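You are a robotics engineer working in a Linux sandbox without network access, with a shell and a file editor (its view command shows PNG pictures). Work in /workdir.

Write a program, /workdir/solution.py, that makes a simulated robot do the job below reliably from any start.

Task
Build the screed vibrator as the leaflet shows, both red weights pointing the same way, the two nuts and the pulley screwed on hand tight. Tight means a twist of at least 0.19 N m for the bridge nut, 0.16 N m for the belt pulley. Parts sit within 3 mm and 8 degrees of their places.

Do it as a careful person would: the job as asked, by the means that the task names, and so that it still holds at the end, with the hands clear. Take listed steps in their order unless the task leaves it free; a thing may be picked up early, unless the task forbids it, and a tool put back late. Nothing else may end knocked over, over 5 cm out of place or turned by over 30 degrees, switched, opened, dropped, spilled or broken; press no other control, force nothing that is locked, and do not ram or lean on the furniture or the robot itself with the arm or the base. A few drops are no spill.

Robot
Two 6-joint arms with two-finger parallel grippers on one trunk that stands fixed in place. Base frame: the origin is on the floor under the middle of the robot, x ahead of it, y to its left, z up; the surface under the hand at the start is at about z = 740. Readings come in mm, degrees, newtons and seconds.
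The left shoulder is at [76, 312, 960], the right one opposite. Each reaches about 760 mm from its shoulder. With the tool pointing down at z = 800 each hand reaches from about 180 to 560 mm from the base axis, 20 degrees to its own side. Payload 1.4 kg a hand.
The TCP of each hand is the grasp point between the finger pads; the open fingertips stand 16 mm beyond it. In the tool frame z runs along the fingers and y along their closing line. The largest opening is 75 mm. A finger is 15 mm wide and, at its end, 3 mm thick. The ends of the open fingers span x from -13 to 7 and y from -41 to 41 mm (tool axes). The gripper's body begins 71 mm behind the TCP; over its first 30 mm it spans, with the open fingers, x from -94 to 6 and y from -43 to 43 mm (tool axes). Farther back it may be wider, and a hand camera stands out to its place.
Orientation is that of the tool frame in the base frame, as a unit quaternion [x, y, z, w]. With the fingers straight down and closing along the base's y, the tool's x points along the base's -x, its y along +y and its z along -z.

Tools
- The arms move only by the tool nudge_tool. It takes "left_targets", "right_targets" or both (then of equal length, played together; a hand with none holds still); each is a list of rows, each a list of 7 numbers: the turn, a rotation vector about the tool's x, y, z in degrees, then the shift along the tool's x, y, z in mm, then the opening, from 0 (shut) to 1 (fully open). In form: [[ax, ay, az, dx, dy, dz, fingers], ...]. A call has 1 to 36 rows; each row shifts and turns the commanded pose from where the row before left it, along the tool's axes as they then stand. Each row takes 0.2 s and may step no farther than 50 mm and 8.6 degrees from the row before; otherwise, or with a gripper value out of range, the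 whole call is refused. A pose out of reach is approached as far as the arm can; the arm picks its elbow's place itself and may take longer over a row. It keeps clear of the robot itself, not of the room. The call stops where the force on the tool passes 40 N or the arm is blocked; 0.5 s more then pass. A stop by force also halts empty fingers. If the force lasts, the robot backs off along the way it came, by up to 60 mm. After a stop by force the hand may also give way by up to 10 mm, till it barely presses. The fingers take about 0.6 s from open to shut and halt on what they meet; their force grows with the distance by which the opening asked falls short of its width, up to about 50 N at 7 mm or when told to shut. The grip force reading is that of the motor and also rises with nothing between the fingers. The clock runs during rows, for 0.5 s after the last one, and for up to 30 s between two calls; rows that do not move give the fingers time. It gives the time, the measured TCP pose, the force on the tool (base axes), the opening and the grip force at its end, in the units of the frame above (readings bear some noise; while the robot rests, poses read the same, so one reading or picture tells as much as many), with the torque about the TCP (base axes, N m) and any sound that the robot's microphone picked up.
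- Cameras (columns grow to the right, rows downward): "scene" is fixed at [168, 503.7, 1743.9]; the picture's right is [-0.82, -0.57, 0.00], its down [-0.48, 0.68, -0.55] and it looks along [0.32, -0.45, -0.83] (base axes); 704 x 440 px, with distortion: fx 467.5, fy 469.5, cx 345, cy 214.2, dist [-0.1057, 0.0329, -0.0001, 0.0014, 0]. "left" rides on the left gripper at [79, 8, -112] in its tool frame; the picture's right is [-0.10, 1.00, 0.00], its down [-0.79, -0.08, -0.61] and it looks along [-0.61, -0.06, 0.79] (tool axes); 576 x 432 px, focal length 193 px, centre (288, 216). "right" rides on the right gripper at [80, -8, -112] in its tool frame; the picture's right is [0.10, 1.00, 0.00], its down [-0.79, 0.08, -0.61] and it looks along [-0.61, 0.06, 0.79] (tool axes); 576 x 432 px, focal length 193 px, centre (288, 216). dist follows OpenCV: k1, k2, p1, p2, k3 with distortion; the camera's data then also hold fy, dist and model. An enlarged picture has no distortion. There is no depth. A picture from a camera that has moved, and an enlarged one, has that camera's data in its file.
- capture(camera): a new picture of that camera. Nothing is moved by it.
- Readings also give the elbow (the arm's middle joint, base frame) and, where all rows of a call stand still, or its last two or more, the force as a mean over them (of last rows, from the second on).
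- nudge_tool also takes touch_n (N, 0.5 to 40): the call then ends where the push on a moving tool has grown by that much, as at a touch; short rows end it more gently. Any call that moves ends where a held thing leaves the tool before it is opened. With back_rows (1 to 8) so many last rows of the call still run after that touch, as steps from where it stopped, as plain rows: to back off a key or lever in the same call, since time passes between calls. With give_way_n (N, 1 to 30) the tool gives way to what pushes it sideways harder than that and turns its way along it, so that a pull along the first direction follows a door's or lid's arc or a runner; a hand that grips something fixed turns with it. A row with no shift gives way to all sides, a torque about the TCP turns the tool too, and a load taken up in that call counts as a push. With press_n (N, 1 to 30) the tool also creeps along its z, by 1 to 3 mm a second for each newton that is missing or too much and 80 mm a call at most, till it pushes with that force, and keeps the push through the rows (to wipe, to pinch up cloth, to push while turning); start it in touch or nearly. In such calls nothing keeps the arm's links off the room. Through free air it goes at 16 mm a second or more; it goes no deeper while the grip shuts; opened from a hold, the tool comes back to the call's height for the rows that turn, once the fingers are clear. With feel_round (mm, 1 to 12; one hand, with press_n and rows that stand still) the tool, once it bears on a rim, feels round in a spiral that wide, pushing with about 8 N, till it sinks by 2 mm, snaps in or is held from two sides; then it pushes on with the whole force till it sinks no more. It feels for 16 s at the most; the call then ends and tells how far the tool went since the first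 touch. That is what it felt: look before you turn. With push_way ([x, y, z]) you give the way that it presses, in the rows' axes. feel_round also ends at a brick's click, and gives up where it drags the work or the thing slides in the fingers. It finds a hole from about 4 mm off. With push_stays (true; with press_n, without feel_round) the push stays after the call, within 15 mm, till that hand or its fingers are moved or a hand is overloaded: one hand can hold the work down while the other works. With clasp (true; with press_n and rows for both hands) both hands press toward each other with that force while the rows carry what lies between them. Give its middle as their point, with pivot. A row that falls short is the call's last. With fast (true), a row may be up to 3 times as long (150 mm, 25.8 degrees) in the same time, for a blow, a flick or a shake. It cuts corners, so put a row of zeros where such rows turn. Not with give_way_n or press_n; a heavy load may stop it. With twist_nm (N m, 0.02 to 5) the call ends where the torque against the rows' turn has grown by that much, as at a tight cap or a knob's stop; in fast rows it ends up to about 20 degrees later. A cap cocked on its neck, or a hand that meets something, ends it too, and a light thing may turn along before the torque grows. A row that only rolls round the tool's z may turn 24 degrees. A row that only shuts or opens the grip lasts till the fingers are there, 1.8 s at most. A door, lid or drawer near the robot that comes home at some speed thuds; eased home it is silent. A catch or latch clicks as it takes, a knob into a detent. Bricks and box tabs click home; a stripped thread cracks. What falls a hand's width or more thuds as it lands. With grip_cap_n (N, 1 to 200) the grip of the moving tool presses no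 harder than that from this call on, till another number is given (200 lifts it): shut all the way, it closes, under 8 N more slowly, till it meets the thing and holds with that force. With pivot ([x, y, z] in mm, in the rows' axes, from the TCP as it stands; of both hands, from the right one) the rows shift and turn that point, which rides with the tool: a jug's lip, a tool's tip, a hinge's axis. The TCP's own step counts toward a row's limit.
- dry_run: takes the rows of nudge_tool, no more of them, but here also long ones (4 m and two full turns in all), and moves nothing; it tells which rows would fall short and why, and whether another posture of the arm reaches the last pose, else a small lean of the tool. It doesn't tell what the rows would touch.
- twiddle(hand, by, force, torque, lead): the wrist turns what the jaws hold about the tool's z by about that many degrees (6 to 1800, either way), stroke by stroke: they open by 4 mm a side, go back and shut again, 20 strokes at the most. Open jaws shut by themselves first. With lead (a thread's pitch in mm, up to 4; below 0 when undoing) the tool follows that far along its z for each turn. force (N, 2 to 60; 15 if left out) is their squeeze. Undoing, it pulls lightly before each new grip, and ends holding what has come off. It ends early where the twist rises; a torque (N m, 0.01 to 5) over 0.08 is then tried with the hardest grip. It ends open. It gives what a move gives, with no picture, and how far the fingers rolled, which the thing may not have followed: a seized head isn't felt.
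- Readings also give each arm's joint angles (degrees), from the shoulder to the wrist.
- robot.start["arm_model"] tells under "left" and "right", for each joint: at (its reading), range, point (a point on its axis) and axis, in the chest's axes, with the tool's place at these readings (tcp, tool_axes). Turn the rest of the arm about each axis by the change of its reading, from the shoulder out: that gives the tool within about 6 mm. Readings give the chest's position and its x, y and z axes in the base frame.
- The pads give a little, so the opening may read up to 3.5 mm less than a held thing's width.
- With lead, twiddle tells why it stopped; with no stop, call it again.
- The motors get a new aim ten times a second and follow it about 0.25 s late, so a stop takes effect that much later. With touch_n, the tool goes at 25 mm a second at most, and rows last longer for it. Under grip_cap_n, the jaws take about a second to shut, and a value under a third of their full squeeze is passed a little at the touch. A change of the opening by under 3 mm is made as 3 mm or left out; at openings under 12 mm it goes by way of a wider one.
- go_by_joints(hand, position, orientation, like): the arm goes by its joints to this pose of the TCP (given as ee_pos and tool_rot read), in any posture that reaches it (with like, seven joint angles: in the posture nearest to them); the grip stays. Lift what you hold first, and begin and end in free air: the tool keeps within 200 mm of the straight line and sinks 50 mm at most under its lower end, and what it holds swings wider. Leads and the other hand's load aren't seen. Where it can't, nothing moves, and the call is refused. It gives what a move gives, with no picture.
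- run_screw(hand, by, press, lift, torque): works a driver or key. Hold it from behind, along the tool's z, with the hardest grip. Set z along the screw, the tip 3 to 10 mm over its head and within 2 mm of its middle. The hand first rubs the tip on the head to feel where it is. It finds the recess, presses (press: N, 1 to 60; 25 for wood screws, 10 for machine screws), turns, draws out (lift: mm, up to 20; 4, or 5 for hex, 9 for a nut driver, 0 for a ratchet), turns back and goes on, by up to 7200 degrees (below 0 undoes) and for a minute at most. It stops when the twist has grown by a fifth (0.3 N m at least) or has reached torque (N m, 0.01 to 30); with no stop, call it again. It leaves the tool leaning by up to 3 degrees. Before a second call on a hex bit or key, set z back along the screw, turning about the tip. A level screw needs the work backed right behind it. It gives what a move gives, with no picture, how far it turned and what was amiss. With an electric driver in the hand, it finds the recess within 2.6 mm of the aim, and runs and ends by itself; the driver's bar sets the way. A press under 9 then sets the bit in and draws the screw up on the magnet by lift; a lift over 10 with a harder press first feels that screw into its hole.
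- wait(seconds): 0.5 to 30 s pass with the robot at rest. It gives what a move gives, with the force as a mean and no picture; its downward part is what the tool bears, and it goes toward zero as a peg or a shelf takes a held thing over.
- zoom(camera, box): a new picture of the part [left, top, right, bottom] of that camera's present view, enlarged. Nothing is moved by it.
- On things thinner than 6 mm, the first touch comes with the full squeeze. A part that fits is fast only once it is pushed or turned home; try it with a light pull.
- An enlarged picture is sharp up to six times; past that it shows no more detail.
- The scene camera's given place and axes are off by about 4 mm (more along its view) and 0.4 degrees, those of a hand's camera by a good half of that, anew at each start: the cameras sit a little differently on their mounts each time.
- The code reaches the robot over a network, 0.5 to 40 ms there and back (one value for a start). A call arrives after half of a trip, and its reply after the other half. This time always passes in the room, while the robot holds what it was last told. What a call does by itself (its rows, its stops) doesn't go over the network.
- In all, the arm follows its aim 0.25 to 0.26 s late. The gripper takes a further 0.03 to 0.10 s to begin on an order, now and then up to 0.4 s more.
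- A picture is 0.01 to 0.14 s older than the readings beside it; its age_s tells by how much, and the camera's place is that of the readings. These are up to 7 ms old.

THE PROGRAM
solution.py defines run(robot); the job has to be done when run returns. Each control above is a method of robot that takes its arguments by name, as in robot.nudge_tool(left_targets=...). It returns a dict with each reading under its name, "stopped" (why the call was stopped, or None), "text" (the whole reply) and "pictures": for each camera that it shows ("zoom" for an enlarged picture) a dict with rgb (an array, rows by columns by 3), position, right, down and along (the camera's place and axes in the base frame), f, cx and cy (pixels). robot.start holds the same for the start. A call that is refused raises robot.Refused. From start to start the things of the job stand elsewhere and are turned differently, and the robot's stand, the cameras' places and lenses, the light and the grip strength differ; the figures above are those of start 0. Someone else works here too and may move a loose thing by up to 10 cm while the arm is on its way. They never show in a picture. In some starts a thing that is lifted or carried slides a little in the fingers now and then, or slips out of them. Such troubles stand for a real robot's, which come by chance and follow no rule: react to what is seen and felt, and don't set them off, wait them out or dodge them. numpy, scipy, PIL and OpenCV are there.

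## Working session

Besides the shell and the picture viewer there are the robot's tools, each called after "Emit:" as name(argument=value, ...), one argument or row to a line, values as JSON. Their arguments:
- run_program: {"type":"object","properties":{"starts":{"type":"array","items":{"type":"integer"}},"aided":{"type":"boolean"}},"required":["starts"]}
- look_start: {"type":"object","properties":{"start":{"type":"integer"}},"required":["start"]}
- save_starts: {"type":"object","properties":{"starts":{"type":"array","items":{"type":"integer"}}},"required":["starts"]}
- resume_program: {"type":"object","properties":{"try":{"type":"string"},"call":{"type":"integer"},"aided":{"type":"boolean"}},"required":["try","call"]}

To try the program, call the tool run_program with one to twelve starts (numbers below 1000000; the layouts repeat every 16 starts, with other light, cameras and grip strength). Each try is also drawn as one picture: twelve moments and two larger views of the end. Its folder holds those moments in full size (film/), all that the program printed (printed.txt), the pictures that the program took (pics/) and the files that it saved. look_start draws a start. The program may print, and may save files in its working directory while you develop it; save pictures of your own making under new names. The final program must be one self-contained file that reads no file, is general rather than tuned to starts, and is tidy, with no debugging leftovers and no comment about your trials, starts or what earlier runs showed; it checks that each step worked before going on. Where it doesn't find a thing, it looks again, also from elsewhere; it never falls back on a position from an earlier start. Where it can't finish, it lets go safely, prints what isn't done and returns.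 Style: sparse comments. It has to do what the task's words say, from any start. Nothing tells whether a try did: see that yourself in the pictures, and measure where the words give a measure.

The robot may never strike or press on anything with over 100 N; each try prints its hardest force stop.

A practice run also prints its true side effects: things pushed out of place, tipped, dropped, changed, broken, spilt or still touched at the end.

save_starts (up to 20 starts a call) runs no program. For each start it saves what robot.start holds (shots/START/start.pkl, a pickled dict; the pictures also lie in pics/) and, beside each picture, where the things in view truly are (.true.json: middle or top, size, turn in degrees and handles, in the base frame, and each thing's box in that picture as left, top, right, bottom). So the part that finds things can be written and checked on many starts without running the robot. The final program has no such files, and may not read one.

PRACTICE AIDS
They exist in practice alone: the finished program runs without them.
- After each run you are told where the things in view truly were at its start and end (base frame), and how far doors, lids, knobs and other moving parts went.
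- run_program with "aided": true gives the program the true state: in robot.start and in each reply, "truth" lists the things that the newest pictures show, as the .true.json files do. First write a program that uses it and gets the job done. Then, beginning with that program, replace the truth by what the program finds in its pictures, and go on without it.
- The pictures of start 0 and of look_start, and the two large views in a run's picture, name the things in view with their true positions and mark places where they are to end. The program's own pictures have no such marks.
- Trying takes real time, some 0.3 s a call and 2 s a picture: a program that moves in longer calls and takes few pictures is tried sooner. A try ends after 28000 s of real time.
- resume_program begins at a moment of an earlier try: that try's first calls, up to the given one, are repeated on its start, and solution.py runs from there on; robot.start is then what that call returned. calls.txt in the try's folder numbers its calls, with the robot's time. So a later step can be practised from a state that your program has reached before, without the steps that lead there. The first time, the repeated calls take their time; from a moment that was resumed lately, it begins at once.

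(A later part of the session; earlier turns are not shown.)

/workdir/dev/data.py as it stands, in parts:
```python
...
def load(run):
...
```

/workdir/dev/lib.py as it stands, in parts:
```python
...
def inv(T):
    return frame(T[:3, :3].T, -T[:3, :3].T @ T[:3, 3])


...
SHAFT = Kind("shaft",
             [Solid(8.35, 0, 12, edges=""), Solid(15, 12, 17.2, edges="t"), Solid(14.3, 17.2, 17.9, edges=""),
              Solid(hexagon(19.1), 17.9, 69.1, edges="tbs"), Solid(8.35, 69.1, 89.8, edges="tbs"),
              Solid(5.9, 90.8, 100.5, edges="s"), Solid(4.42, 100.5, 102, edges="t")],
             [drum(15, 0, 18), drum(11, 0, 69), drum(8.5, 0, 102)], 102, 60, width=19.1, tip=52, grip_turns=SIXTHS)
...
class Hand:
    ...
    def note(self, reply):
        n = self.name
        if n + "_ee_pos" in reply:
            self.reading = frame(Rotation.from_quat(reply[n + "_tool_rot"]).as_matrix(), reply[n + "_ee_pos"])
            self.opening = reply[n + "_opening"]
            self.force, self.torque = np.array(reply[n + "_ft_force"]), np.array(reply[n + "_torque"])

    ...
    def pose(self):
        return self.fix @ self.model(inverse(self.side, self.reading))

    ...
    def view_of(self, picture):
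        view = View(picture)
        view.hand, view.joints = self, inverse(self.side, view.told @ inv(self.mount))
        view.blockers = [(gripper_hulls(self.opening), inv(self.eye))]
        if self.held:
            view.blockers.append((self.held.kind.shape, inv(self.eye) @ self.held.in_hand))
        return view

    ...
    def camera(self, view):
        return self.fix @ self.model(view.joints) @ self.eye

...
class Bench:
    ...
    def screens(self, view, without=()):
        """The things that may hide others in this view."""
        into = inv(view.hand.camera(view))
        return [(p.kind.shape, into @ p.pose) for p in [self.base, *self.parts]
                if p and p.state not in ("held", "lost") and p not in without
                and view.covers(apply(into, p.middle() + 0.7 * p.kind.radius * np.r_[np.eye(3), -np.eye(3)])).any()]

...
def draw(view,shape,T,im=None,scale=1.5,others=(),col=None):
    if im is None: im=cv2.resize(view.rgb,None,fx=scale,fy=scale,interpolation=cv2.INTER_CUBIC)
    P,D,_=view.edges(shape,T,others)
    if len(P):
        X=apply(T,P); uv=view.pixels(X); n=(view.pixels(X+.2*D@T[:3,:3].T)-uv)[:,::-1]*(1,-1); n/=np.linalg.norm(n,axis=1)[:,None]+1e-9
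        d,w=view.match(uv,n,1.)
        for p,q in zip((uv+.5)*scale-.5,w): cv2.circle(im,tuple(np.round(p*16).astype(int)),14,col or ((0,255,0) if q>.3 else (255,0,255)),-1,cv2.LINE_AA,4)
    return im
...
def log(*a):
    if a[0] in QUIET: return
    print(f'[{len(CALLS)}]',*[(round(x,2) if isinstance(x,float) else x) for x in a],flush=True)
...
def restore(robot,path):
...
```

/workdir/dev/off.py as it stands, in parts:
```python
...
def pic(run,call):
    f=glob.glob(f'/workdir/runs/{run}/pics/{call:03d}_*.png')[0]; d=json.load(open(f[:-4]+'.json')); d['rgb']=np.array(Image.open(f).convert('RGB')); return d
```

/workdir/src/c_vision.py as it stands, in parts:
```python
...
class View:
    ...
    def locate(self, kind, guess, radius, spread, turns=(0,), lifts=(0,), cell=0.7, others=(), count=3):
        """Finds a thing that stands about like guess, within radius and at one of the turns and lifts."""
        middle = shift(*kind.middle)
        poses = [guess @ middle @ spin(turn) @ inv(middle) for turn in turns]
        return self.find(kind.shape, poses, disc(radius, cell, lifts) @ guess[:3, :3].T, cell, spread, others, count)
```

```bash
cd /workdir; cat src/e_bench.py src/g_plan.py
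```

```text
# ---------------------------------------------------------------- what is where

@dataclass(eq=False)
class Part:
    kind: Kind
    pose: np.ndarray
    state: str = "loose"         # loose, held, fitted, lost or fixture
    in_hand: np.ndarray = None

    def middle(self):
        return apply(self.pose, (*self.kind.middle, self.kind.height / 2))

    def boxes(self):
        return [(self.pose @ T, half, radius) for T, half, radius in self.kind.boxes]

    def cloud(self):
        return np.vstack([np.c_[xy + s.at, np.full(len(xy), z)] for s in self.kind.shape
                          for xy in [s.outer.along(9)[0]] for z in np.linspace(s.z0, s.z1, int((s.z1 - s.z0) / 15) + 2)])


ROBOT_BOXES = [box(130, 402, 700, 880, at=(52, 0)), drum(45, 860, 1800),
               *(drum(50, 860, 1010, (60, 300 * s)) for s in (-1, 1))]


def posture(side, swing, reach, height, tilt):
    """Joint angles with the TCP that far from the shoulder, at that height over the bench."""
    p = shoulder(side) * (1, 1, 0) + rz(swing) @ (reach, 0, NOMINAL_BENCH + height)
    return inverse(side, frame(tool_axes(swing, tilt), p))


def yellow(rgb):
    r, g, b = cv2.GaussianBlur(rgb, (0, 0), 1).astype(float).transpose(2, 0, 1) + 1
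    return (b < 0.3 * r) & (g > 0.6 * r) & (g < 0.95 * r) & (r > 70)


class Bench:
    """Knows the base, the parts and the obstacles, and moves the hands among them."""

    def __init__(self, robot):
        self.robot = robot
        self.hands = [Hand(robot, name) for name in SIDE]
        self.base, self.level = None, NOMINAL_BENCH
        self.parts, self.clutter, self.sightings, self.ground = [], [], [], []

    def obstacles(self, without=(), robot=True):
        boxes = self.clutter + ROBOT_BOXES * robot
        for part in [self.base, *self.parts]:
            if part and part.state not in ("held", "lost") and part not in without:
                boxes += part.boxes()
        return Obstacles(boxes, self.level)

    def supports(self, points, radius):
        """The bench is known to lie under the stretch that the things stood on."""
        planes = ConvexHull(self.ground).equations
        return (points[:, :2] @ planes[:, :2].T + planes[:, 2]).max(1) < 15 - radius

    def screens(self, view, without=()):
        """The things that may hide others in this view."""
        into = inv(view.hand.camera(view))
        return [(p.kind.shape, into @ p.pose) for p in [self.base, *self.parts]
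                if p and p.state not in ("held", "lost") and p not in without
                and view.covers(apply(into, p.middle() + 0.7 * p.kind.radius * np.r_[np.eye(3), -np.eye(3)])).any()]

    # ---- calibration

    def calibrate(self):
        """Fits the joint offsets and the base's pose to all sightings of the base and of parts on the bench."""
        yaw0, origin = bearing_of(self.base.pose[:, 0]), self.base.pose[:3, 3].copy()
        spread = np.tile([2.5] * 6 + [0.25] * 3 + [0.8] * 3, 2)

        def adopt(x):
            self.base.pose, self.level = frame(rz(yaw0 + x[3]), origin + x[:3]), origin[2] + x[2]
            for hand, v in zip(self.hands, x[4:].reshape(2, 12)):
                hand.offsets, hand.flange, hand.fix = v[:6], frame(rot(v[6:9]), v[9:]), np.eye(4)

        def misses(x):
            adopt(x)
            out = [x[4:] / spread, [(self.level - NOMINAL_BENCH) / 4]]
            for hand, joints, seen, is_base in self.sightings:
                T = hand.model(joints) @ hand.eye @ seen
                if is_base:
                    E = inv(self.base.pose) @ T
                    out += [np.degrees([E[2, 1], E[0, 2], E[1, 0]]) / 0.2, E[:3, 3] / 1.2]
                else:
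                    out += [np.degrees(T[:2, 2]) / 0.8, [(T[2, 3] - self.level) / 1.5]]
            return np.concatenate(out)

        x = np.r_[np.zeros(4), np.ravel([np.r_[h.offsets, rotvec(h.flange), h.flange[:3, 3]] for h in self.hands])]
        fit = least_squares(misses, x, loss="soft_l1", f_scale=2.0, max_nfev=25, ftol=1e-4, x_scale="jac")
        adopt(fit.x)
        log("cal", len(self.sightings), self.base.pose[:3, 3], bearing_of(self.base.pose[:, 0]), fit.fun[25:].std())  #DBG

    def spot_base(self):
        """The biggest yellow patch on the bench."""
        best, cell = (5000.0, None), 4.0
        x, y = np.meshgrid(np.arange(-100, 900, cell), np.arange(-900, 900, cell))
        ground = np.dstack([x, y, np.full(x.shape, NOMINAL_BENCH + 12)])
        near = np.hypot(x - 60, abs(y) - 300) < 680
        for swing, tilt in ((-15, 28), (25, 28), (-15, 12), (25, 12), (60, 20)):
            for hand in self.hands:
                hand.swing([posture(hand.side, swing * hand.side, 290, 330, tilt)])
                view = hand.zoom(0, 0, 576)
                X = apply(inv(hand.camera(view)), ground)
                mask = (view.sample(view.pixels(X), yellow(view.rgb).astype(np.uint8)) > 0) & view.covers(X) & near
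                mask = cv2.morphologyEx(mask.astype(np.uint8), cv2.MORPH_CLOSE, np.ones((5, 5)))
                count, labels = cv2.connectedComponents(mask)
                for label in range(1, count):
                    if (labels == label).sum() * cell ** 2 > best[0]:
                        best = (labels == label).sum() * cell ** 2, ground[labels == label].mean(0)
                self.park(hand)
            log("yellow", swing, tilt, best)  #DBG
            if best[0] > 14000:
                break
        if best[1] is None:
            raise Trouble("the base plate is not in sight")
        return best[1] * (1, 1, 0) + NOMINAL_BENCH * UP

    def viewpoint(self, hand, point, turn, tilt, roll, height):
        """Joints that bring the point into the free part of the picture, or None."""
        radial = bearing_of(point - shoulder(hand.side))
        for more in range(0, 46, 5):
            R = tool_axes(radial + turn * (1 - more / 60), tilt + more) @ rx(roll)
            ray = R @ (-0.26, 0, 0.97)
            eye = R @ hand.eye[:3, 3]
            if ray[2] > -0.35:
                break
            T = frame(R, point - eye + ray * (height + eye[2]) / ray[2])
            far = norm((T[:3, 3] - shoulder(hand.side))[:2]) > 215
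            if hand.margin(T) > 4 and far and Obstacles(ROBOT_BOXES, 0).clearance(apply(T, BODY_CLOUD)) > 30:
                return hand.joints_for(T)
        return None

    def sight_base(self, hand, radius, turns, lifts):
        view = hand.look(self.base.pose[:3, 3] + 35 * UP, 105 + radius / 2)
        guess = inv(hand.camera(view)) @ self.base.pose
        fit = view.locate(BASE, guess, radius, (6, 6, 10, 30, 30, 30), turns, lifts, cell=2.2, count=4)
        log("base", hand.name, fit.quality, fit.seen)  #DBG
        keep("base", view, BASE.shape, fit.pose)  #DBG
        if fit.quality < 0.58 or fit.seen < 0.5:
            return False
        if not self.sightings:
            T = hand.camera(view) @ fit.pose
            if T[:2, 0] @ T[:2, 3] < 0:
                fit.pose, T = fit.pose @ spin(180), T @ spin(180)
            self.base.pose = frame(rz(bearing_of(T[:, 0])), T[:3, 3])
        self.sightings.append((hand, view.joints, fit.pose, True))
        self.calibrate()
        return True

    def get_bearings(self):
        for hand in self.hands:
            hand.set_jaws(FULL_OPENING)
        self.base = Part(BASE, shift(*self.spot_base()), "fixture")
        views = [(0, 15, 0, 210), (35, 15, 0, 190), (-35, 15, 0, 190), (0, -5, 0, 190), (0, 38, 0, 180),
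                 (15, 20, 22, 230), (-15, 20, -22, 230), (0, 10, 0, 280)]
        for hand in sorted(self.hands, key=lambda h: norm(shoulder(h.side) - self.base.pose[:3, 3])):
            good, knows_fingers = 0, False
            for spec in views:
                joints = self.viewpoint(hand, self.base.pose[:3, 3], *spec)
                if joints is None:
                    continue
                hand.swing([joints], rest=3)
                knows_fingers = knows_fingers or hand.find_fingers()
                turns = range(0, 180, 5) if not self.sightings else range(-8, 9, 4) if good < 2 else (-2, 2)
                good += self.sight_base(hand, 90 if good == 0 else 35, turns, (-24, -12, 0, 12, 24) if good < 2 else (-8, 0, 8))
                if good == 7:
                    break
            self.park(hand)
        if len(self.sightings) < 3:
            raise Trouble("the base plate could not be measured")

    # ---- moving about

    def cloud(self, hand):
        points = gripper_cloud(hand.opening)
        return np.vstack([points, apply(hand.held.in_hand, hand.held.cloud())]) if hand.held else points

    def raised(self, hand, joints, rise):
        """The posture with the tool higher up, drawn in or tilted as far as the joints need it."""
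        T = forward(hand.side, joints)
        inward = -rz(joints[0])[:, 0]
        for back in range(0, 80, 5):
            q = inverse(hand.side, shift(*(rise * UP + back * inward)) @ T)
            if q[2] > 28 or rise == 0:
                break
        q[3] = min(q[3], 84)
        return q

    def travel(self, hand, joints, rest=2):
        """Goes to a posture over the lowest route that is clear."""
        for other in self.hands:
            if other is not hand:
                self.park(other)
        self.route(hand, joints, rest)

    def route(self, hand, joints, rest):
        obstacles, cloud = self.obstacles(), self.cloud(hand)
        start = inverse(hand.side, hand.reading)

        def gap(q):
            points = apply(hand.model(q), cloud)
            return min(obstacles.clearance(points), points[:, 2].min() - self.level)

        def slack(waypoints):
            worst = np.inf
            for a, b in zip([start, *waypoints], waypoints):
                n = int(max(abs(b - a)[:3].max() / 2.5, abs(b - a).max() / 6)) + 1
                for i in range(1, n + 1):
                    q = a + (b - a) * i / n
                    wanted = min(28, *(g - 2 + 0.5 * abs(q - end).max() for end, g in ends))
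                    worst = min(worst, gap(q) - wanted)
                    if worst < best[0]:
                        return worst
            return worst

        ends, best = [(q, gap(q)) for q in (start, joints)], (-np.inf, None)
        heights = [hand.model(q)[2, 3] - self.level for q in (start, joints)]
        for level in (0, 90, 130, 175, 220, 270):
            waypoints = [self.raised(hand, q, level - h) for q, h in zip((start, joints), heights) if level > h + 5] + [joints]
            best = max(best, (slack(waypoints), waypoints), key=lambda b: b[0])
            if best[0] >= 0:
                break
        if best[0] < -14:
            raise Trouble("there is no clear way for the arm")
        if hand.swing(best[1], rest):
            raise Trouble("the arm was stopped on its way")

    def park(self, hand):
        if not hand.parked:
            joints = posture(hand.side, 75 * hand.side, 260, 320, 15)
            self.route(hand, joints, 0)
            hand.parked = True


# ---------------------------------------------------------------- choosing grips

PAD = np.array([-1.0, 0.0, 9.0])
FINGERTIP = np.array([(FINGER_FRONT, 0, 15.0), (-7.5, 0, 15.0)])
HOVER = 45.0
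TILTS = (8, 15, 22, 29, 36, 42)
BEST_RATE = 15.6


def grip_on(kind, turn, tilt, tip):
    """The tool's pose in the part's axes."""
    R = tool_axes(turn, tilt)
    p = (*kind.grip_at, 0) - R @ PAD
    return frame(R, (*p[:2], tip - (FINGERTIP @ R[2]).min()))


def turns_of(kind):
    return range(0, 360, kind.period or 10)


@dataclass
class Plan:
    score: float
    hand: Hand
    grip: np.ndarray
    gap: float = 0.0
    goal: np.ndarray = None


class Planner:
    """Rates hand poses for one part among the things as they lie now."""

    def __init__(self, bench, part):
        self.bench, self.part, self.kind = bench, part, part.kind
        self.others, self.rated = bench.obstacles([part]), {}

    def rate(self, hand, T, opening, rises):
        """Higher is better; None if the hand cannot move along the upright line there."""
        key = hand.name, opening, rises, (T[:3] * (50, 50, 50, 1)).round().astype(int).tobytes()
        if key not in self.rated:
            self.rated[key] = None
            joints = [hand.joints_for(shift(z=rise) @ T) for rise in (rises[0], rises[-1])]
            margin = min(joint_margin(hand.side, q) for q in joints)
            if margin < 0:
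                return None
            cloud = apply(T, gripper_cloud(opening))
            room = cloud[np.tile(FINGER_CLOUD[:, 2] < -10, 2).tolist() + [True] * len(BODY_CLOUD), 2].min() - self.bench.level - 3
            for rise in rises:
                room = min(room, self.others.clearance(cloud + rise * UP, 14))
                if room < 2.5:
                    return None
            self.rated[key] = (min(room, 12) - 0.5 * max(0, 7 - room) + 0.3 * min(margin, 12)
                               - 0.02 * abs(joints[0][5]) - 0.02 * abs(joints[0][4]))
        return self.rated[key]

    def grips(self):
        own = Obstacles(self.kind.boxes, 0)
        for turn, tilt in product(self.kind.grip_turns or range(0, 360, 10), TILTS):
            grip = grip_on(self.kind, turn, tilt, self.kind.tip)
            if own.clearance(apply(grip, BODY_CLOUD)) > 4:
                yield grip, -0.08 * abs(tilt - 20)

    def picking(self, hand, grip, pose):
        """Score and gap beside each finger for taking the part from that pose, or None."""
        for gap, cost in ((7.0, 0), (4.0, 3)):
            score = self.rate(hand, pose @ grip, min(self.kind.width + 2 * gap, FULL_OPENING), (0, 14, HOVER))
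            if score is not None:
                return score - cost, gap
        return None

    def placing(self, hand, grip, goals, rises):
        """Score and goal for the best of the goals, or None."""
        rated = [(self.rate(hand, goal @ grip, self.kind.width + 8, rises), goal) for goal in goals]
        return max((r for r in rated if r[0] is not None), key=lambda r: r[0], default=None)

    def starts(self, pose):
        return [Plan(found[0] + merit, hand, grip, gap=found[1]) for hand in self.bench.hands
                for grip, merit in self.grips() if (found := self.picking(hand, grip, pose))]

    def finishes(self, goals, rises):
        return [Plan(found[0] + merit, hand, grip, goal=found[1]) for hand in self.bench.hands
                for grip, merit in self.grips() if (found := self.placing(hand, grip, goals, rises))]

    def from_pose(self, pose, finishes):
        """The best of these finishes that can begin at the pose."""
        best = None
        for plan in sorted(finishes, key=lambda p: -p.score):
            if best and plan.score + BEST_RATE < best.score:
                break
            found = self.picking(plan.hand, plan.grip, pose)
            if found and (not best or plan.score + found[0] > best.score):
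                best = Plan(plan.score + found[0], plan.hand, plan.grip, found[1], plan.goal)
        return best

    def to_pose(self, pose, starts):
        """The best of these starts that can end at the pose on the bench, or at one that looks the same."""
        best, goals = None, [pose @ spin(turn) for turn in turns_of(self.kind)]
        for plan in sorted(starts, key=lambda p: -p.score):
            if best and plan.score + BEST_RATE < best.score + 1:
                break
            found = self.placing(plan.hand, plan.grip, goals, (0, HOVER))
            if found and (not best or plan.score + found[0] > best.score):
                best = Plan(plan.score + found[0], plan.hand, plan.grip, plan.gap, found[1])
        return best

    def spots(self, sides):
        """Free places on the bench, those first that suit the arms on these sides."""
        grid = np.array(list(product(range(240, 640, 25), range(-600, 601, 25), [self.bench.level + 10])))
        room = self.others.gaps(grid).min(0) - self.kind.radius
        reach = np.array([np.linalg.norm((grid - shoulder(side))[:, :2], axis=1) for side in sides])
        cost = (abs(reach - 370).max(0) + 0.1 * np.linalg.norm(grid - self.part.middle(), axis=1) - 2 * np.minimum(room, 45))
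        usable = (room > 14) & self.bench.supports(grid, self.kind.radius)
        return [p - 10 * UP for _, p in sorted(zip(cost[usable], grid[usable]), key=lambda pair: pair[0])]

    def detour(self, starts, finishes):
        """The first leg of a way over the bench, which changes the hand or the part's heading."""
        best, worth = None, -np.inf
        sides = {max(plans, key=lambda p: p.score).hand.side for plans in (starts, finishes)}
        for n, spot in enumerate(self.spots(sides)[:60:2]):
            for yaw in range(0, self.kind.period or 1, 15):
                pose = frame(rz(yaw), spot) @ inv(shift(*self.kind.middle))
                second = self.from_pose(pose, finishes)
                first = second and self.to_pose(pose, starts)
                if first and first.score + second.score > worth:
                    best, worth = first, first.score + second.score
            if best and n >= 3:
                break
        return best
```

```bash
cd /workdir; cat src/h_skills.py dev/dbg.py dev/x.py dev/off.py build.py; diff dev/x.py dev/m5.py
```

```text
# ---------------------------------------------------------------- handling parts

class Worker:
    def __init__(self, bench):
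        self.bench = bench

    def sight(self, hand, part, radius):
        """Looks at a loose part and updates its pose; tells whether it was there."""
        kind, bench = part.kind, self.bench
        view = hand.look(part.middle(), max(kind.radius, kind.height / 2) + radius + 3)
        camera = hand.camera(view)
        wide = radius > 8
        turns = (0,) if not kind.period else range(0, kind.period, 6) if wide else (-4, 0, 4)
        others = bench.screens(view, [part])
        fit = view.locate(kind, inv(camera) @ part.pose, radius, (0.7, 0.7, 6, 9, 9, 4), turns,
                          (-4, 0, 4) if wide else (0,), max(0.6, kind.radius / 60), others)
        log("sight", kind.name, fit.quality, fit.seen, (camera @ fit.pose)[:3, 3] - part.pose[:3, 3], lean_of(camera @ fit.pose))  #DBG
        keep("sight", view, kind.shape, fit.pose, others)  #DBG
        if fit.quality < 0.5 or fit.seen < 0.35:
            return False
        if not kind.period:
            fit.pose = fit.pose @ spin(bearing_of(part.pose[:, 0]) - bearing_of((camera @ fit.pose)[:, 0]))
        else:
            fit.pose = fit.pose @ spin(kind.period * round(wrap(bearing_of(part.pose[:, 0]) - bearing_of((camera @ fit.pose)[:, 0])) / kind.period))
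        part.pose = upright(camera @ fit.pose)
        self.sighting = (hand, view.joints, fit.pose, False)
        return True

    def inspect(self, hand):
        """Measures how the held part sits in the fingers."""
        part, kind = hand.held, hand.held.kind
        if abs(hand.opening - kind.width + 1.5) > 4:
            raise Slipped(f"the {kind.name} is not in the fingers")
        view = hand.look(apply(hand.pose() @ part.in_hand, (*kind.middle, kind.height / 2)), max(kind.radius, kind.height / 2) + 7)
        view.blockers.pop()
        guess = inv(hand.eye) @ part.in_hand
        fit = view.refine(kind.shape, guess, (3, 3, 3, 3, 3, 3), (9, 7, 5, 4, 3, 2, 1.5, 1, 1))
        if fit.quality < 0.7:
            wider = view.locate(kind, guess, 7, (5, 5, 5, 4, 4, 4), lifts=(-3, 0, 3), cell=0.5, count=4)
            fit = max(fit, wider, key=lambda f: f.quality)
        keep("held", view, kind.shape, fit.pose)  #DBG
        moved = inv(guess) @ fit.pose
        log("held", kind.name, fit.quality, fit.seen, moved[:3, 3], rotvec(moved), hand.opening)  #DBG
        if fit.quality < 0.45:
            raise Slipped(f"the {kind.name} sits askew in the fingers")
        part.in_hand = hand.eye @ fit.pose

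    def take(self, part, plan):
        hand, kind, bench = plan.hand, part.kind, self.bench
        hand.fix = np.eye(4)
        hand.jaws = min(kind.width + 2 * plan.gap, FULL_OPENING)
        bench.travel(hand, hand.joints_for(shift(z=HOVER) @ part.pose @ plan.grip))
        if not self.sight(hand, part, 25):
            return False
        bench.sightings.append(self.sighting)
        for rise, within in ((HOVER, 2.5), (max(kind.height - kind.tip, 8) + 7 if kind is not SHAFT else 25, 1.2)):
            hand.settle(shift(z=rise) @ part.pose @ plan.grip, within)
        if not self.sight(hand, part, 6):
            return False
        goal = part.pose @ plan.grip
        hand.settle(shift(z=rise) @ goal, 1.5)
        hand.settle(shift(z=3) @ goal, 2.5, 2, 6)
        hand.settle(goal, 1.0, 4)
        log("grip error", *hand.error(goal))  #DBG
        part.in_hand = inv(hand.pose()) @ part.pose
        part.in_hand[1, 3] = inv(plan.grip)[1, 3]
        hand.set_jaws(0)
        hand.held, part.state = part, "held"
        hand.slide(shift(z=HOVER - 10), 8, rest=1)
        self.inspect(hand)
        return True

    def orient(self, hand):
        """Corrects the hand's pose by a picture of the base."""
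        bench = self.bench
        view = hand.look(bench.base.pose[:3, 3] + 45 * UP, 105)
        others, guess = bench.screens(view, [bench.base]), inv(hand.camera(view)) @ bench.base.pose
        fit = view.refine(BASE.shape, guess, (2, 2, 2, 6, 6, 6), (5, 4, 3, 2, 1.5, 1, 1), others)
        if fit.quality < 0.65:
            fit = max(fit, view.locate(BASE, guess, 15, (2, 2, 2, 6, 6, 6), (-2, 0, 2), (-5, 0, 5), 1.5, others), key=lambda f: f.quality)
        keep("orient", view, BASE.shape, fit.pose, others)  #DBG
        log("orient", fit.quality, fit.seen, (inv(guess) @ fit.pose)[:3, 3], rotvec(inv(guess) @ fit.pose))  #DBG
        if fit.quality < 0.45:
            raise Trouble("the base plate is not recognised")
        hand.fix = bench.base.pose @ inv(hand.model(view.joints) @ hand.eye @ fit.pose)

    def offset(self, hand, goal):
        """Where the held part is, in the axes of its goal: shift and turn."""
        E = inv(goal) @ hand.pose() @ hand.held.in_hand
        return E[:3, 3], rotvec(E)

    def aim(self, hand, goal, within, tries=7, rise=14):
        """Brings the held part to rest at the goal, by pictures."""
        self.orient(hand)
        for attempt in range(tries):
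            T = hand.pose() @ hand.held.in_hand
            miss, turn = goal[:3, 3] - T[:3, 3], rotvec(goal @ inv(T))
            gain = 1.0 if attempt < 2 or norm(miss[:2]) > 2 else 0.6
            turn *= gain * (attempt < 2 or norm(turn) > 0.8)
            if hand.swoop(hand.corrected(shift(*(T[:3, 3] + gain * miss)) @ frame(rot(turn)) @ shift(*-T[:3, 3])), rise):
                raise Trouble("the arm was stopped")
            self.orient(hand)
            miss, turn = self.offset(hand, goal)
            log("aim", miss, turn)  #DBG
            if norm(miss[:2]) < within and abs(miss[2]) < 2.5 and norm(turn) < 1.3:
                return True
        return False

# ======== development only ========
import pickle, os, time, glob, json
np.set_printoptions(precision=2,suppress=True,linewidth=170)
def draw(view,shape,T,im=None,scale=1.5,others=(),col=None):
    if im is None: im=cv2.resize(view.rgb,None,fx=scale,fy=scale,interpolation=cv2.INTER_CUBIC)
    P,D,_=view.edges(shape,T,others)
    if len(P):
        X=apply(T,P); uv=view.pixels(X); n=(view.pixels(X+.2*D@T[:3,:3].T)-uv)[:,::-1]*(1,-1); n/=np.linalg.norm(n,axis=1)[:,None]+1e-9
        d,w=view.match(uv,n,1.)
        for p,q in zip((uv+.5)*scale-.5,w): cv2.circle(im,tuple(np.round(p*16).astype(int)),14,col or ((0,255,0) if q>.3 else (255,0,255)),-1,cv2.LINE_AA,4)
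    return im
T0=time.time(); CALLS=[]; KEPT=[0]
QUIET=set()
def log(*a):
    if a[0] in QUIET: return
    print(f'[{len(CALLS)}]',*[(round(x,2) if isinstance(x,float) else x) for x in a],flush=True)
def keep(name,view,shape,T,others=()):
    KEPT[0]+=1
    os.makedirs('k',exist_ok=True)
    cv2.imwrite(f'k/{len(CALLS):04d}_{name}.jpg',draw(view,shape,T,others=others)[...,::-1],[1,88])
class Rec:
    def __init__(s,robot):
        s.r=robot; s.start=robot.start; s.Refused=robot.Refused; s.truth=robot.start.get('truth')
    def __getattr__(s,n):
        f=getattr(s.r,n)
        def g(**k):
            t=time.time(); r=f(**k)
            d={a:b for a,b in r.items() if a!='pictures'}; d['pictures']={a:{c:x for c,x in b.items() if c!='rgb'} for a,b in r.get('pictures',{}).items()}
            d['real']=time.time()-t; CALLS.append((n,k,d))
            if r.get('truth'): s.truth=r['truth']
            return r
        return g
def savelog(): pickle.dump(CALLS,open('log.pkl','wb'))
def extra(r): return [l for l in r['text'].split('\n') if not l.startswith(('left_','right_','chest','clock')) and 'joints allow' not in l]
KINDS={'sealed bearing':BEARING,'vibrator shaft':SHAFT,'eccentric weight':WEIGHT,'brass spacer':SPACER,'bearing bridge':BRIDGE,'bridge nut':NUT,'belt pulley':PULLEY,'shaft block':BLOCK}
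def from_truth(t):
    k=KINDS[t['name']]
    return Part(k,frame(rz(t['yaw']+(30 if k is NUT else 0)),(*t['centre'][:2],740))@shift(*np.negative(k.middle)))
def seed(b,truth):
    b.parts=[from_truth(t) for t in truth if t['name'] in KINDS]
    if not any(p.kind is BLOCK for p in b.parts): b.parts.append(Part(BLOCK,b.base.pose@shift(80,200)))
def dump(b,name):
    st=dict(ground=b.ground,base=b.base.pose,level=b.level,clutter=b.clutter,parts=[(p.kind.name,p.pose,p.state,p.in_hand) for p in b.parts],
      sightings=[(h.name,*r) for h,*r in b.sightings],
      hands=[{**{k:v for k,v in h.__dict__.items() if k not in('robot','held','reply')},'held':b.parts.index(h.held) if h.held else None} for h in b.hands])
    pickle.dump(st,open(f'{name}.pkl','wb')); print('STATE',name,'call',len(CALLS),flush=True)
def restore(robot,path):
    st=pickle.load(open(path,'rb')); b=Bench.__new__(Bench); b.robot=robot; K={k.name:k for k in KINDS.values()}
    b.base=Part(BASE,st['base'],'fixture'); b.level=st['level']; b.clutter=st['clutter']
    b.parts=[Part(K[n],p,s,i) for n,p,s,i in st['parts']]; b.hands=[]
    for d in st['hands']:
        h=Hand.__new__(Hand); h.__dict__.update(d); h.robot=robot; h.held=None if d['held'] is None else b.parts[d['held']]; b.hands.append(h)
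    b.ground=st.get('ground') or [p.pose[:2,3] for p in b.parts]+[(337,166),(395,4)]
    H={h.name:h for h in b.hands}; b.sightings=[(H[n],*r) for n,*r in st['sightings']]
    return b
def tr(robot,name,near=(520,50)):
    c=[t for t in robot.truth or [] if t['name']==name]
    if not c: return None
    t=min(c,key=lambda t:norm(np.array(t['centre'])[:2]-near)); return [*t['centre'],t.get('tilt'),t['yaw']]
NAMES={v:k for k,v in KINDS.items()}
def fetch(b,w,part,goals,rises,hover):
    for _ in range(6):
        t0=time.time(); P=Planner(b,part); fin=P.finishes(goals,rises); plan=P.from_pose(part.pose,fin); direct=plan is not None
        if not direct: plan=P.detour(P.starts(part.pose),fin); log('detour',plan.goal[:3,3],bearing_of(plan.goal[:,0]),time.time()-t0)
        h=plan.hand
        log('plan',plan.hand.name,plan.score,plan.gap,180-lean_of(plan.grip),bearing_of(-(plan.goal@plan.grip)[:,0]))
        try:
            assert w.take(part,plan)
            if not direct:
                b.travel(h,h.joints_for(shift(z=30)@plan.goal@inv(part.in_hand))); h.settle(shift(z=8)@plan.goal@inv(part.in_hand),1.5,3); down(h,12)
                part.pose=upright(h.pose()@part.in_hand); part.pose[2,3]=b.level; h.held=None; part.state='loose'; h.set_jaws(part.kind.width+14); h.slide(shift(z=55)); continue
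            b.travel(h,h.joints_for(shift(z=hover)@plan.goal@inv(part.in_hand)))
            w.inspect(h); return plan
        except Slipped as e:
            log('SLIP',e); T=upright(h.pose()@part.in_hand); part.state='loose'; h.held=None
            h.set_jaws(part.kind.width+14); h.slide(shift(z=60)); h.zoom(0,0,576)
            d=b.base.pose[:3,3]-(520,50,740)
            t=min((t for t in b.robot.truth if t['name']==NAMES[part.kind]),key=lambda t:norm(np.array(t['centre'])[:2]-T[:2,3]+d[:2])); print(t)
            part.pose=shift(*d)@from_truth(t).pose
def show(w,h,goal,tag):
    w.orient(h); e=w.offset(h,goal); print(tag,e[0].round(1),e[1].round(1),tr(w.bench.robot,NAMES[h.held.kind]))
def down(h,d,step=3): h.play(between(h.command,shift(z=-d)@h.command,step,4))
def push(h,F,n=4):
    qa=inverse(h.side,h.command); qb=inverse(h.side,h.reading)+h.lean(h.held.in_hand[:3,3],np.array([0,0,-F]))
    return h.drive([qa+(qb-qa)*min(1,k/n) for k in range(1,n+3)])
def letgo(w,h,up=40):
    part=h.held; push(h,0.5); part.pose=h.pose()@part.in_hand; h.held=None; part.state='fitted'
    h.set_jaws(part.kind.width+12); h.slide(shift(z=up),8); w.orient(h); w.sight(h,part,7)
    print('left at',(inv(w.bench.base.pose)@part.pose)[:3,3],bearing_of((inv(w.bench.base.pose)@part.pose)[:,0]),tr(w.bench.robot,NAMES[part.kind]))
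def begin(robot):
    b=Bench(robot); b.get_bearings(); robot.capture(camera='scene'); truth=robot.truth
    seed(b,truth); blk=[t for t in truth if t['name']=='shaft block']
    if blk:
        d=(b.base.pose@shift(80,200))[:3,3]-np.r_[blk[0]['centre'][:2],740]
        for p in b.parts: p.pose=shift(*d)@p.pose
    return b
def thread_on(b,w,part,goals,top,within=1):
    rise=top+5-(goals[0][2,3]-b.level)
    plan=fetch(b,w,part,goals,tuple(np.linspace(0,rise+14,5)),rise+22); h=plan.hand; goal=plan.goal
    w.aim(h,shift(z=rise)@goal,within); show(w,h,goal,'hover')
    down(h,rise+4); show(w,h,goal,'down')
    for F in (3,3,6):
        z=w.offset(h,goal)[0][2]
        if z<1: break
        push(h,F); show(w,h,goal,F)
        z2=w.offset(h,goal)[0][2]
        if 2<z2<z-3: push(h,.5); down(h,z2+2); show(w,h,goal,'down')
    w.inspect(h)
    letgo(w,h,40)
import sys;sys.path.insert(0,'/workdir/dev')
from lib import *
from PIL import Image
def pic(run,call):
    f=glob.glob(f'/workdir/runs/{run}/pics/{call:03d}_*.png')[0]; d=json.load(open(f[:-4]+'.json')); d['rgb']=np.array(Image.open(f).convert('RGB')); return d
#!/usr/bin/env python3
"""build.py [main]  : dev build with dev/<main>.py appended;  build.py final : strip #DBG"""
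import sys,glob,re,os
os.chdir('/workdir')
src=''.join(open(f).read() for f in sorted(glob.glob('src/*.py')))
mode=sys.argv[1] if len(sys.argv)>1 else 'lib'
open('dev/lib.py','w').write(src+open('dev/dbg.py').read())
if mode=='final':
    src=''.join(l for l in src.splitlines(True) if '#DBG' not in l).rstrip()+'\n'
    open('solution.py','w').write(src)
elif mode!='lib':
    open('solution.py','w').write(src+open('dev/dbg.py').read()+open(f'dev/{mode}.py').read())
50a51,57
> def run(robot):
>     robot=Rec(robot); QUIET.update(['cal','base','yellow','fingers','orient','sight','aim','grip error'])
>     try:
>         b=restore(robot,'/workdir/runs/029_start0/s6.pkl'); w=Worker(b); B=b.base.pose
>         thread_on(b,w,b.parts[4],[B@shift(z=68)@spin(-90)],121); dump(b,'s7')
>         thread_on(b,w,b.parts[5],[B@shift(z=88)@spin(a) for a in range(0,360,10)],121); dump(b,'s8')
>     finally: savelog()
```

```bash
cd /workdir; ls runs | tail -20; ls runs/030_start0 runs/030_start0/pics runs/030_start0/k | head -80; cat runs/030_start0/printed.txt | tail -40; ls v shots | head -80
```

```text
015_start0
016_start0
017_start0
018_start0
019_start0
020_start0
021_start0
022_start0
023_start0
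024_start0
025_start0
026_start0
026_start1
026_start2
026_start7
026_start8
027_start0
028_start0
029_start0
030_start0
runs/030_start0:
calls.txt
film
film.png
k
log.pkl
pics
printed.txt
s7.pkl
solution.py

runs/030_start0/k:
0003_sight.jpg
0009_sight.jpg
0017_held.jpg
0025_sight.jpg
0031_sight.jpg
0037_held.jpg
0039_held.jpg
0040_orient.jpg
0042_orient.jpg
0044_orient.jpg
0046_orient.jpg
0048_orient.jpg
0050_orient.jpg
0051_orient.jpg
0053_orient.jpg
0054_held.jpg
0058_orient.jpg
0059_sight.jpg
0061_sight.jpg
0068_sight.jpg
0079_held.jpg
0081_held.jpg
0082_orient.jpg
0084_orient.jpg
0086_orient.jpg
0087_orient.jpg
0089_orient.jpg
0091_orient.jpg
0093_orient.jpg
0095_orient.jpg
0098_orient.jpg
0099_held.jpg

runs/030_start0/pics:
306_zoom.json
306_zoom.png
310_zoom.json
310_zoom.png
316_zoom.json
316_zoom.png
324_zoom.json
324_zoom.png
334_zoom.json
334_zoom.png
340_zoom.json
340_zoom.png
346_zoom.json
346_zoom.png
348_zoom.json
348_zoom.png
349_zoom.json
349_zoom.png
351_zoom.json
351_zoom.png
354_zoom.json
354_zoom.png
356_zoom.json
356_zoom.png
358_zoom.json
358_zoom.png
360_zoom.json
360_zoom.png
361_zoom.json
361_zoom.png
363_zoom.json
363_zoom.png
364_zoom.json
364_zoom.png
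[0] detour [402.02 -12.02 740.52] -135.0 0.45
[0] plan right 27.68 7.0 15.0 135.0
[17] held weight 0.92 0.86 [-0.12  1.59  0.75] [ 0.32  0.7  -0.05] 47.9
[22] plan left 30.15 7.0 22.0 -1.23
[37] held weight 0.95 0.87 [ 0.11 -0.93  0.09] [ 0.09 -0.28 -0.06] 47.9
[39] held weight 0.98 0.89 [-0.07  0.82 -5.13] [1.78 0.16 0.05] 47.5
hover [ 0.5  0.4 57.6] [-0.1  0.2 -0.1] [503.0, 49.0, 786.0, 3, -90.0]
down [ 0.4 -0.2  1. ] [ 0.5 -0.1 -0.1] [503.0, 49.0, 786.0, 3, -90.0]
[54] held weight 0.81 0.89 [ 0.   -0.01  0.02] [ 0.04  0.02 -0.01] 47.5
left at [-0.79 -1.78 67.89] -90.18886678517656 [502.0, 50.0, 786.0, 4, -90.0]
STATE s7 call 59
[59] plan left 24.87 7.0 42.0 -11.23
[79] held bearing 0.85 0.96 [-0.18  0.54 -0.49] [ 0.04 -0.28  0.  ] 38.8
[81] held bearing 0.84 0.96 [ 0.12 -0.22 -0.1 ] [ 0.02  0.02 -0.  ] 38.8
hover [ 0.1  0.1 38.8] [0.2 0.1 0. ] [521.0, 50.0, 873.0, 0, 49.0]
down [  5.3 -21.2  27.3] [-5.7 -1.4  0.7] [539.0, 40.0, 862.0, 20, 49.0]
3 [  5.5 -21.5  27.2] [-5.7 -1.4  0.6] [539.0, 40.0, 861.0, 20, 49.0]
3 [  5.4 -21.5  27.3] [-5.7 -1.4  0.7] [539.0, 40.0, 861.0, 20, 49.0]
6 [  4.  -13.8  11.8] [-3.6 -0.9  0.4] [532.0, 44.0, 847.0, 37, 52.0]
down [  4.3 -17.5   3.4] [-4.4 -0.9  0.6] [535.0, 42.0, 838.0, 37, 51.0]
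[99] held bearing 0.25 0.97 [ 4.13 -6.69  2.96] [-0.66  1.37 -0.  ] 38.8
Traceback (most recent call last):
  File "solution.py", line 1314, in run
    thread_on(b,w,b.parts[5],[B@shift(z=88)@spin(a) for a in range(0,360,10)],121); dump(b,'s8')
    ~~~~~~~~~^^^^^^^^^^^^^^^^^^^^^^^^^^^^^^^^^^^^^^^^^^^^^^^^^^^^^^^^^^^^^^^^^^^^^
  File "solution.py", line 1307, in thread_on
    w.inspect(h)
    ~~~~~~~~~^^^
  File "solution.py", line 1136, in inspect
    raise Slipped(f"the {kind.name} sits askew in the fingers")
<run_path>.Slipped: the bearing sits askew in the fingers
shots:
0
1
10
11
12
13
14
15
2
3
4
5
6
7
8
9

v:
a.png
b.png
cal4.pkl
```

View /workdir/start0/pics/000_scene.png

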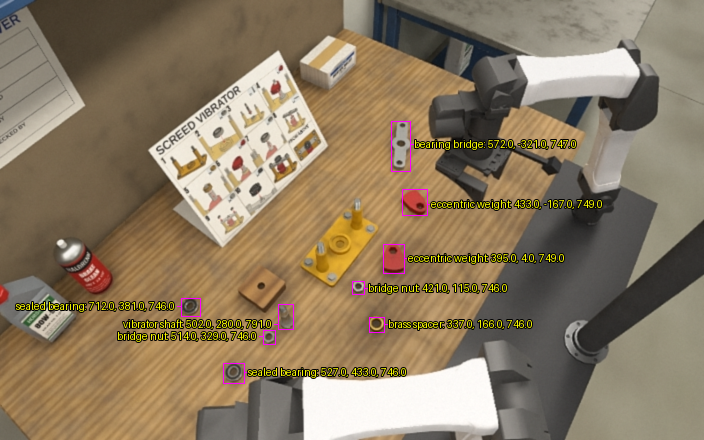

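```bash
cd /workdir; ls runs | head -30; ls runs/001*/pics runs/002*/pics | head -40; ls pics | head
```

```text
001_start0
003_start0
004_start0
005_start0
006_start0
007_start0
007_start10
007_start5
008_start0
008_start10
008_start13
008_start15
008_start5
008_start6
009_start0
010_start0
011_start0
012_start0
013_start0
014_start0
015_start0
016_start0
017_start0
018_start0
019_start0
020_start0
021_start0
022_start0
023_start0
024_start0
runs/001_start0/pics:
000_left.json
000_left.png
000_right.json
000_right.png
000_scene.json
000_scene.png
001_zoom.json
001_zoom.png
002_zoom.json
002_zoom.png
003_zoom.json
003_zoom.png
004_zoom.json
004_zoom.png
005_zoom.json
005_zoom.png
006_zoom.json
006_zoom.png
007_zoom.json
007_zoom.png
008_zoom.json
008_zoom.pngls: cannot access 'runs/002*/pics': No such file or directory
```

```bash
cd /workdir; cat mont.py; python3 mont.py v/a.png 2 1.0 runs/001_start0/pics/00[1-4]_zoom.png
```

```text
import sys
from PIL import Image
def mont(files,out,cols=2,scale=1.0):
    ims=[Image.open(f).convert('RGB') if isinstance(f,str) else Image.fromarray(f) for f in files]
    w=max(i.width for i in ims);h=max(i.height for i in ims)
    w=int(w*scale);h=int(h*scale)
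    rows=(len(ims)+cols-1)//cols
    M=Image.new('RGB',(w*cols,h*rows))
    for k,i in enumerate(ims):
        if scale!=1: i=i.resize((int(i.width*scale),int(i.height*scale)),Image.LANCZOS)
        M.paste(i,((k%cols)*w,(k//cols)*h))
    M.save(out)
if __name__=='__main__':
    mont(sys.argv[4:],sys.argv[1],int(sys.argv[2]),float(sys.argv[3]))
```

View /workdir/v/a.png

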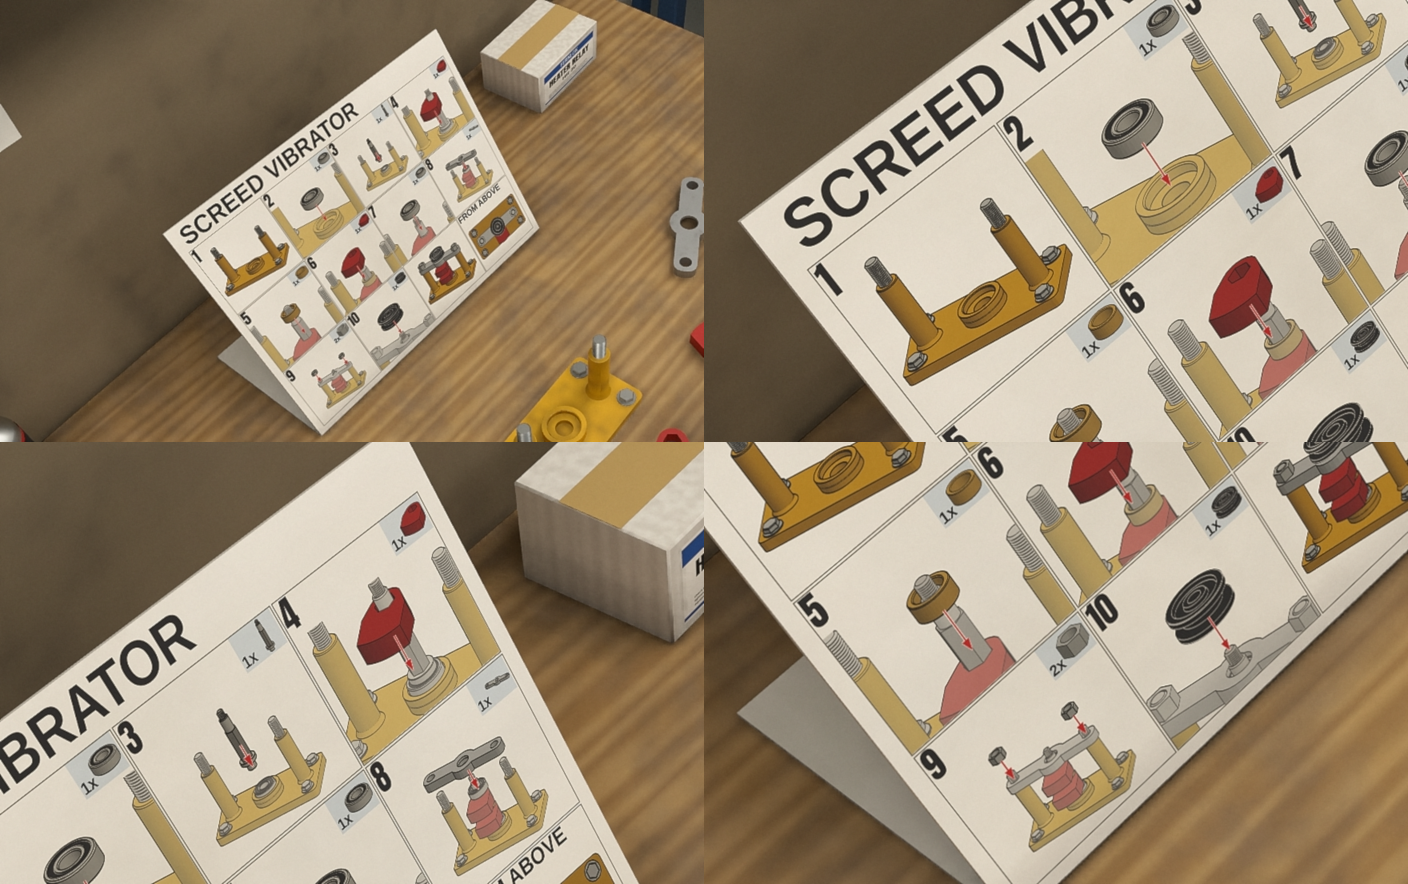

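```bash
cd /workdir; python3 build.py lib; cat > dev/t4.py <<'E'
from off import *
for run in ('026_start1','026_start8'):
    b=restore(None,f'/workdir/runs/{run}/s0.pkl')
    C=pickle.load(open(f'/workdir/runs/{run}/log.pkl','rb'))
    n,k,d=C[42]; h=[h for h in b.hands if h.name==k['camera']][0]; h.note(d)
    v=h.view_of(pic(run,43)); part=[p for p in b.parts if p.kind is SHAFT][0]
    cam=h.camera(v); t=time.time()
    fit=v.locate(SHAFT,inv(cam)@part.pose,25,(0.7,0.7,6,9,9,4),range(0,60,6),(-4,0,4),0.6,b.screens(v,[part]))
    print(fit.quality,fit.seen,(cam@fit.pose)[:3,3]-part.pose[:3,3],time.time()-t)
    cv2.imwrite(f'/workdir/v/{run}.png',draw(v,SHAFT.shape,fit.pose)[...,::-1])
E
cd dev; python3 t4.py; cd ..; python3 mont.py v/a.png 2 0.8 v/026_start1.png v/026_start8.png
```

```text
0.0 0.0 [0. 0. 0.] 0.032793283462524414Traceback (most recent call last):
  File "/workdir/dev/t4.py", line 6, in <module>
    v=h.view_of(pic(run,43)); part=[p for p in b.parts if p.kind is SHAFT][0]
                ~~~^^^^^^^^
  File "/workdir/dev/off.py", line 5, in pic
    f=glob.glob(f'/workdir/runs/{run}/pics/{call:03d}_*.png')[0]; d=json.load(open(f[:-4]+'.json')); d['rgb']=np.array(Image.open(f).convert('RGB')); return d
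      ~~~~~~~~~~~~~~~~~~~~~~~~~~~~~~~~~~~~~~~~~~~~~~~~~~~~~~~^^^
IndexError: list index out of range
Traceback (most recent call last):
  File "/workdir/mont.py", line 14, in <module>
    mont(sys.argv[4:],sys.argv[1],int(sys.argv[2]),float(sys.argv[3]))
    ~~~~^^^^^^^^^^^^^^^^^^^^^^^^^^^^^^^^^^^^^^^^^^^^^^^^^^^^^^^^^^^^^^
  File "/workdir/mont.py", line 4, in mont
    ims=[Image.open(f).convert('RGB') if isinstance(f,str) else Image.fromarray(f) for f in files]
         ~~~~~~~~~~^^^
FileNotFoundError: [Errno 2] No such file or directory: 'v/026_start8.png'
```

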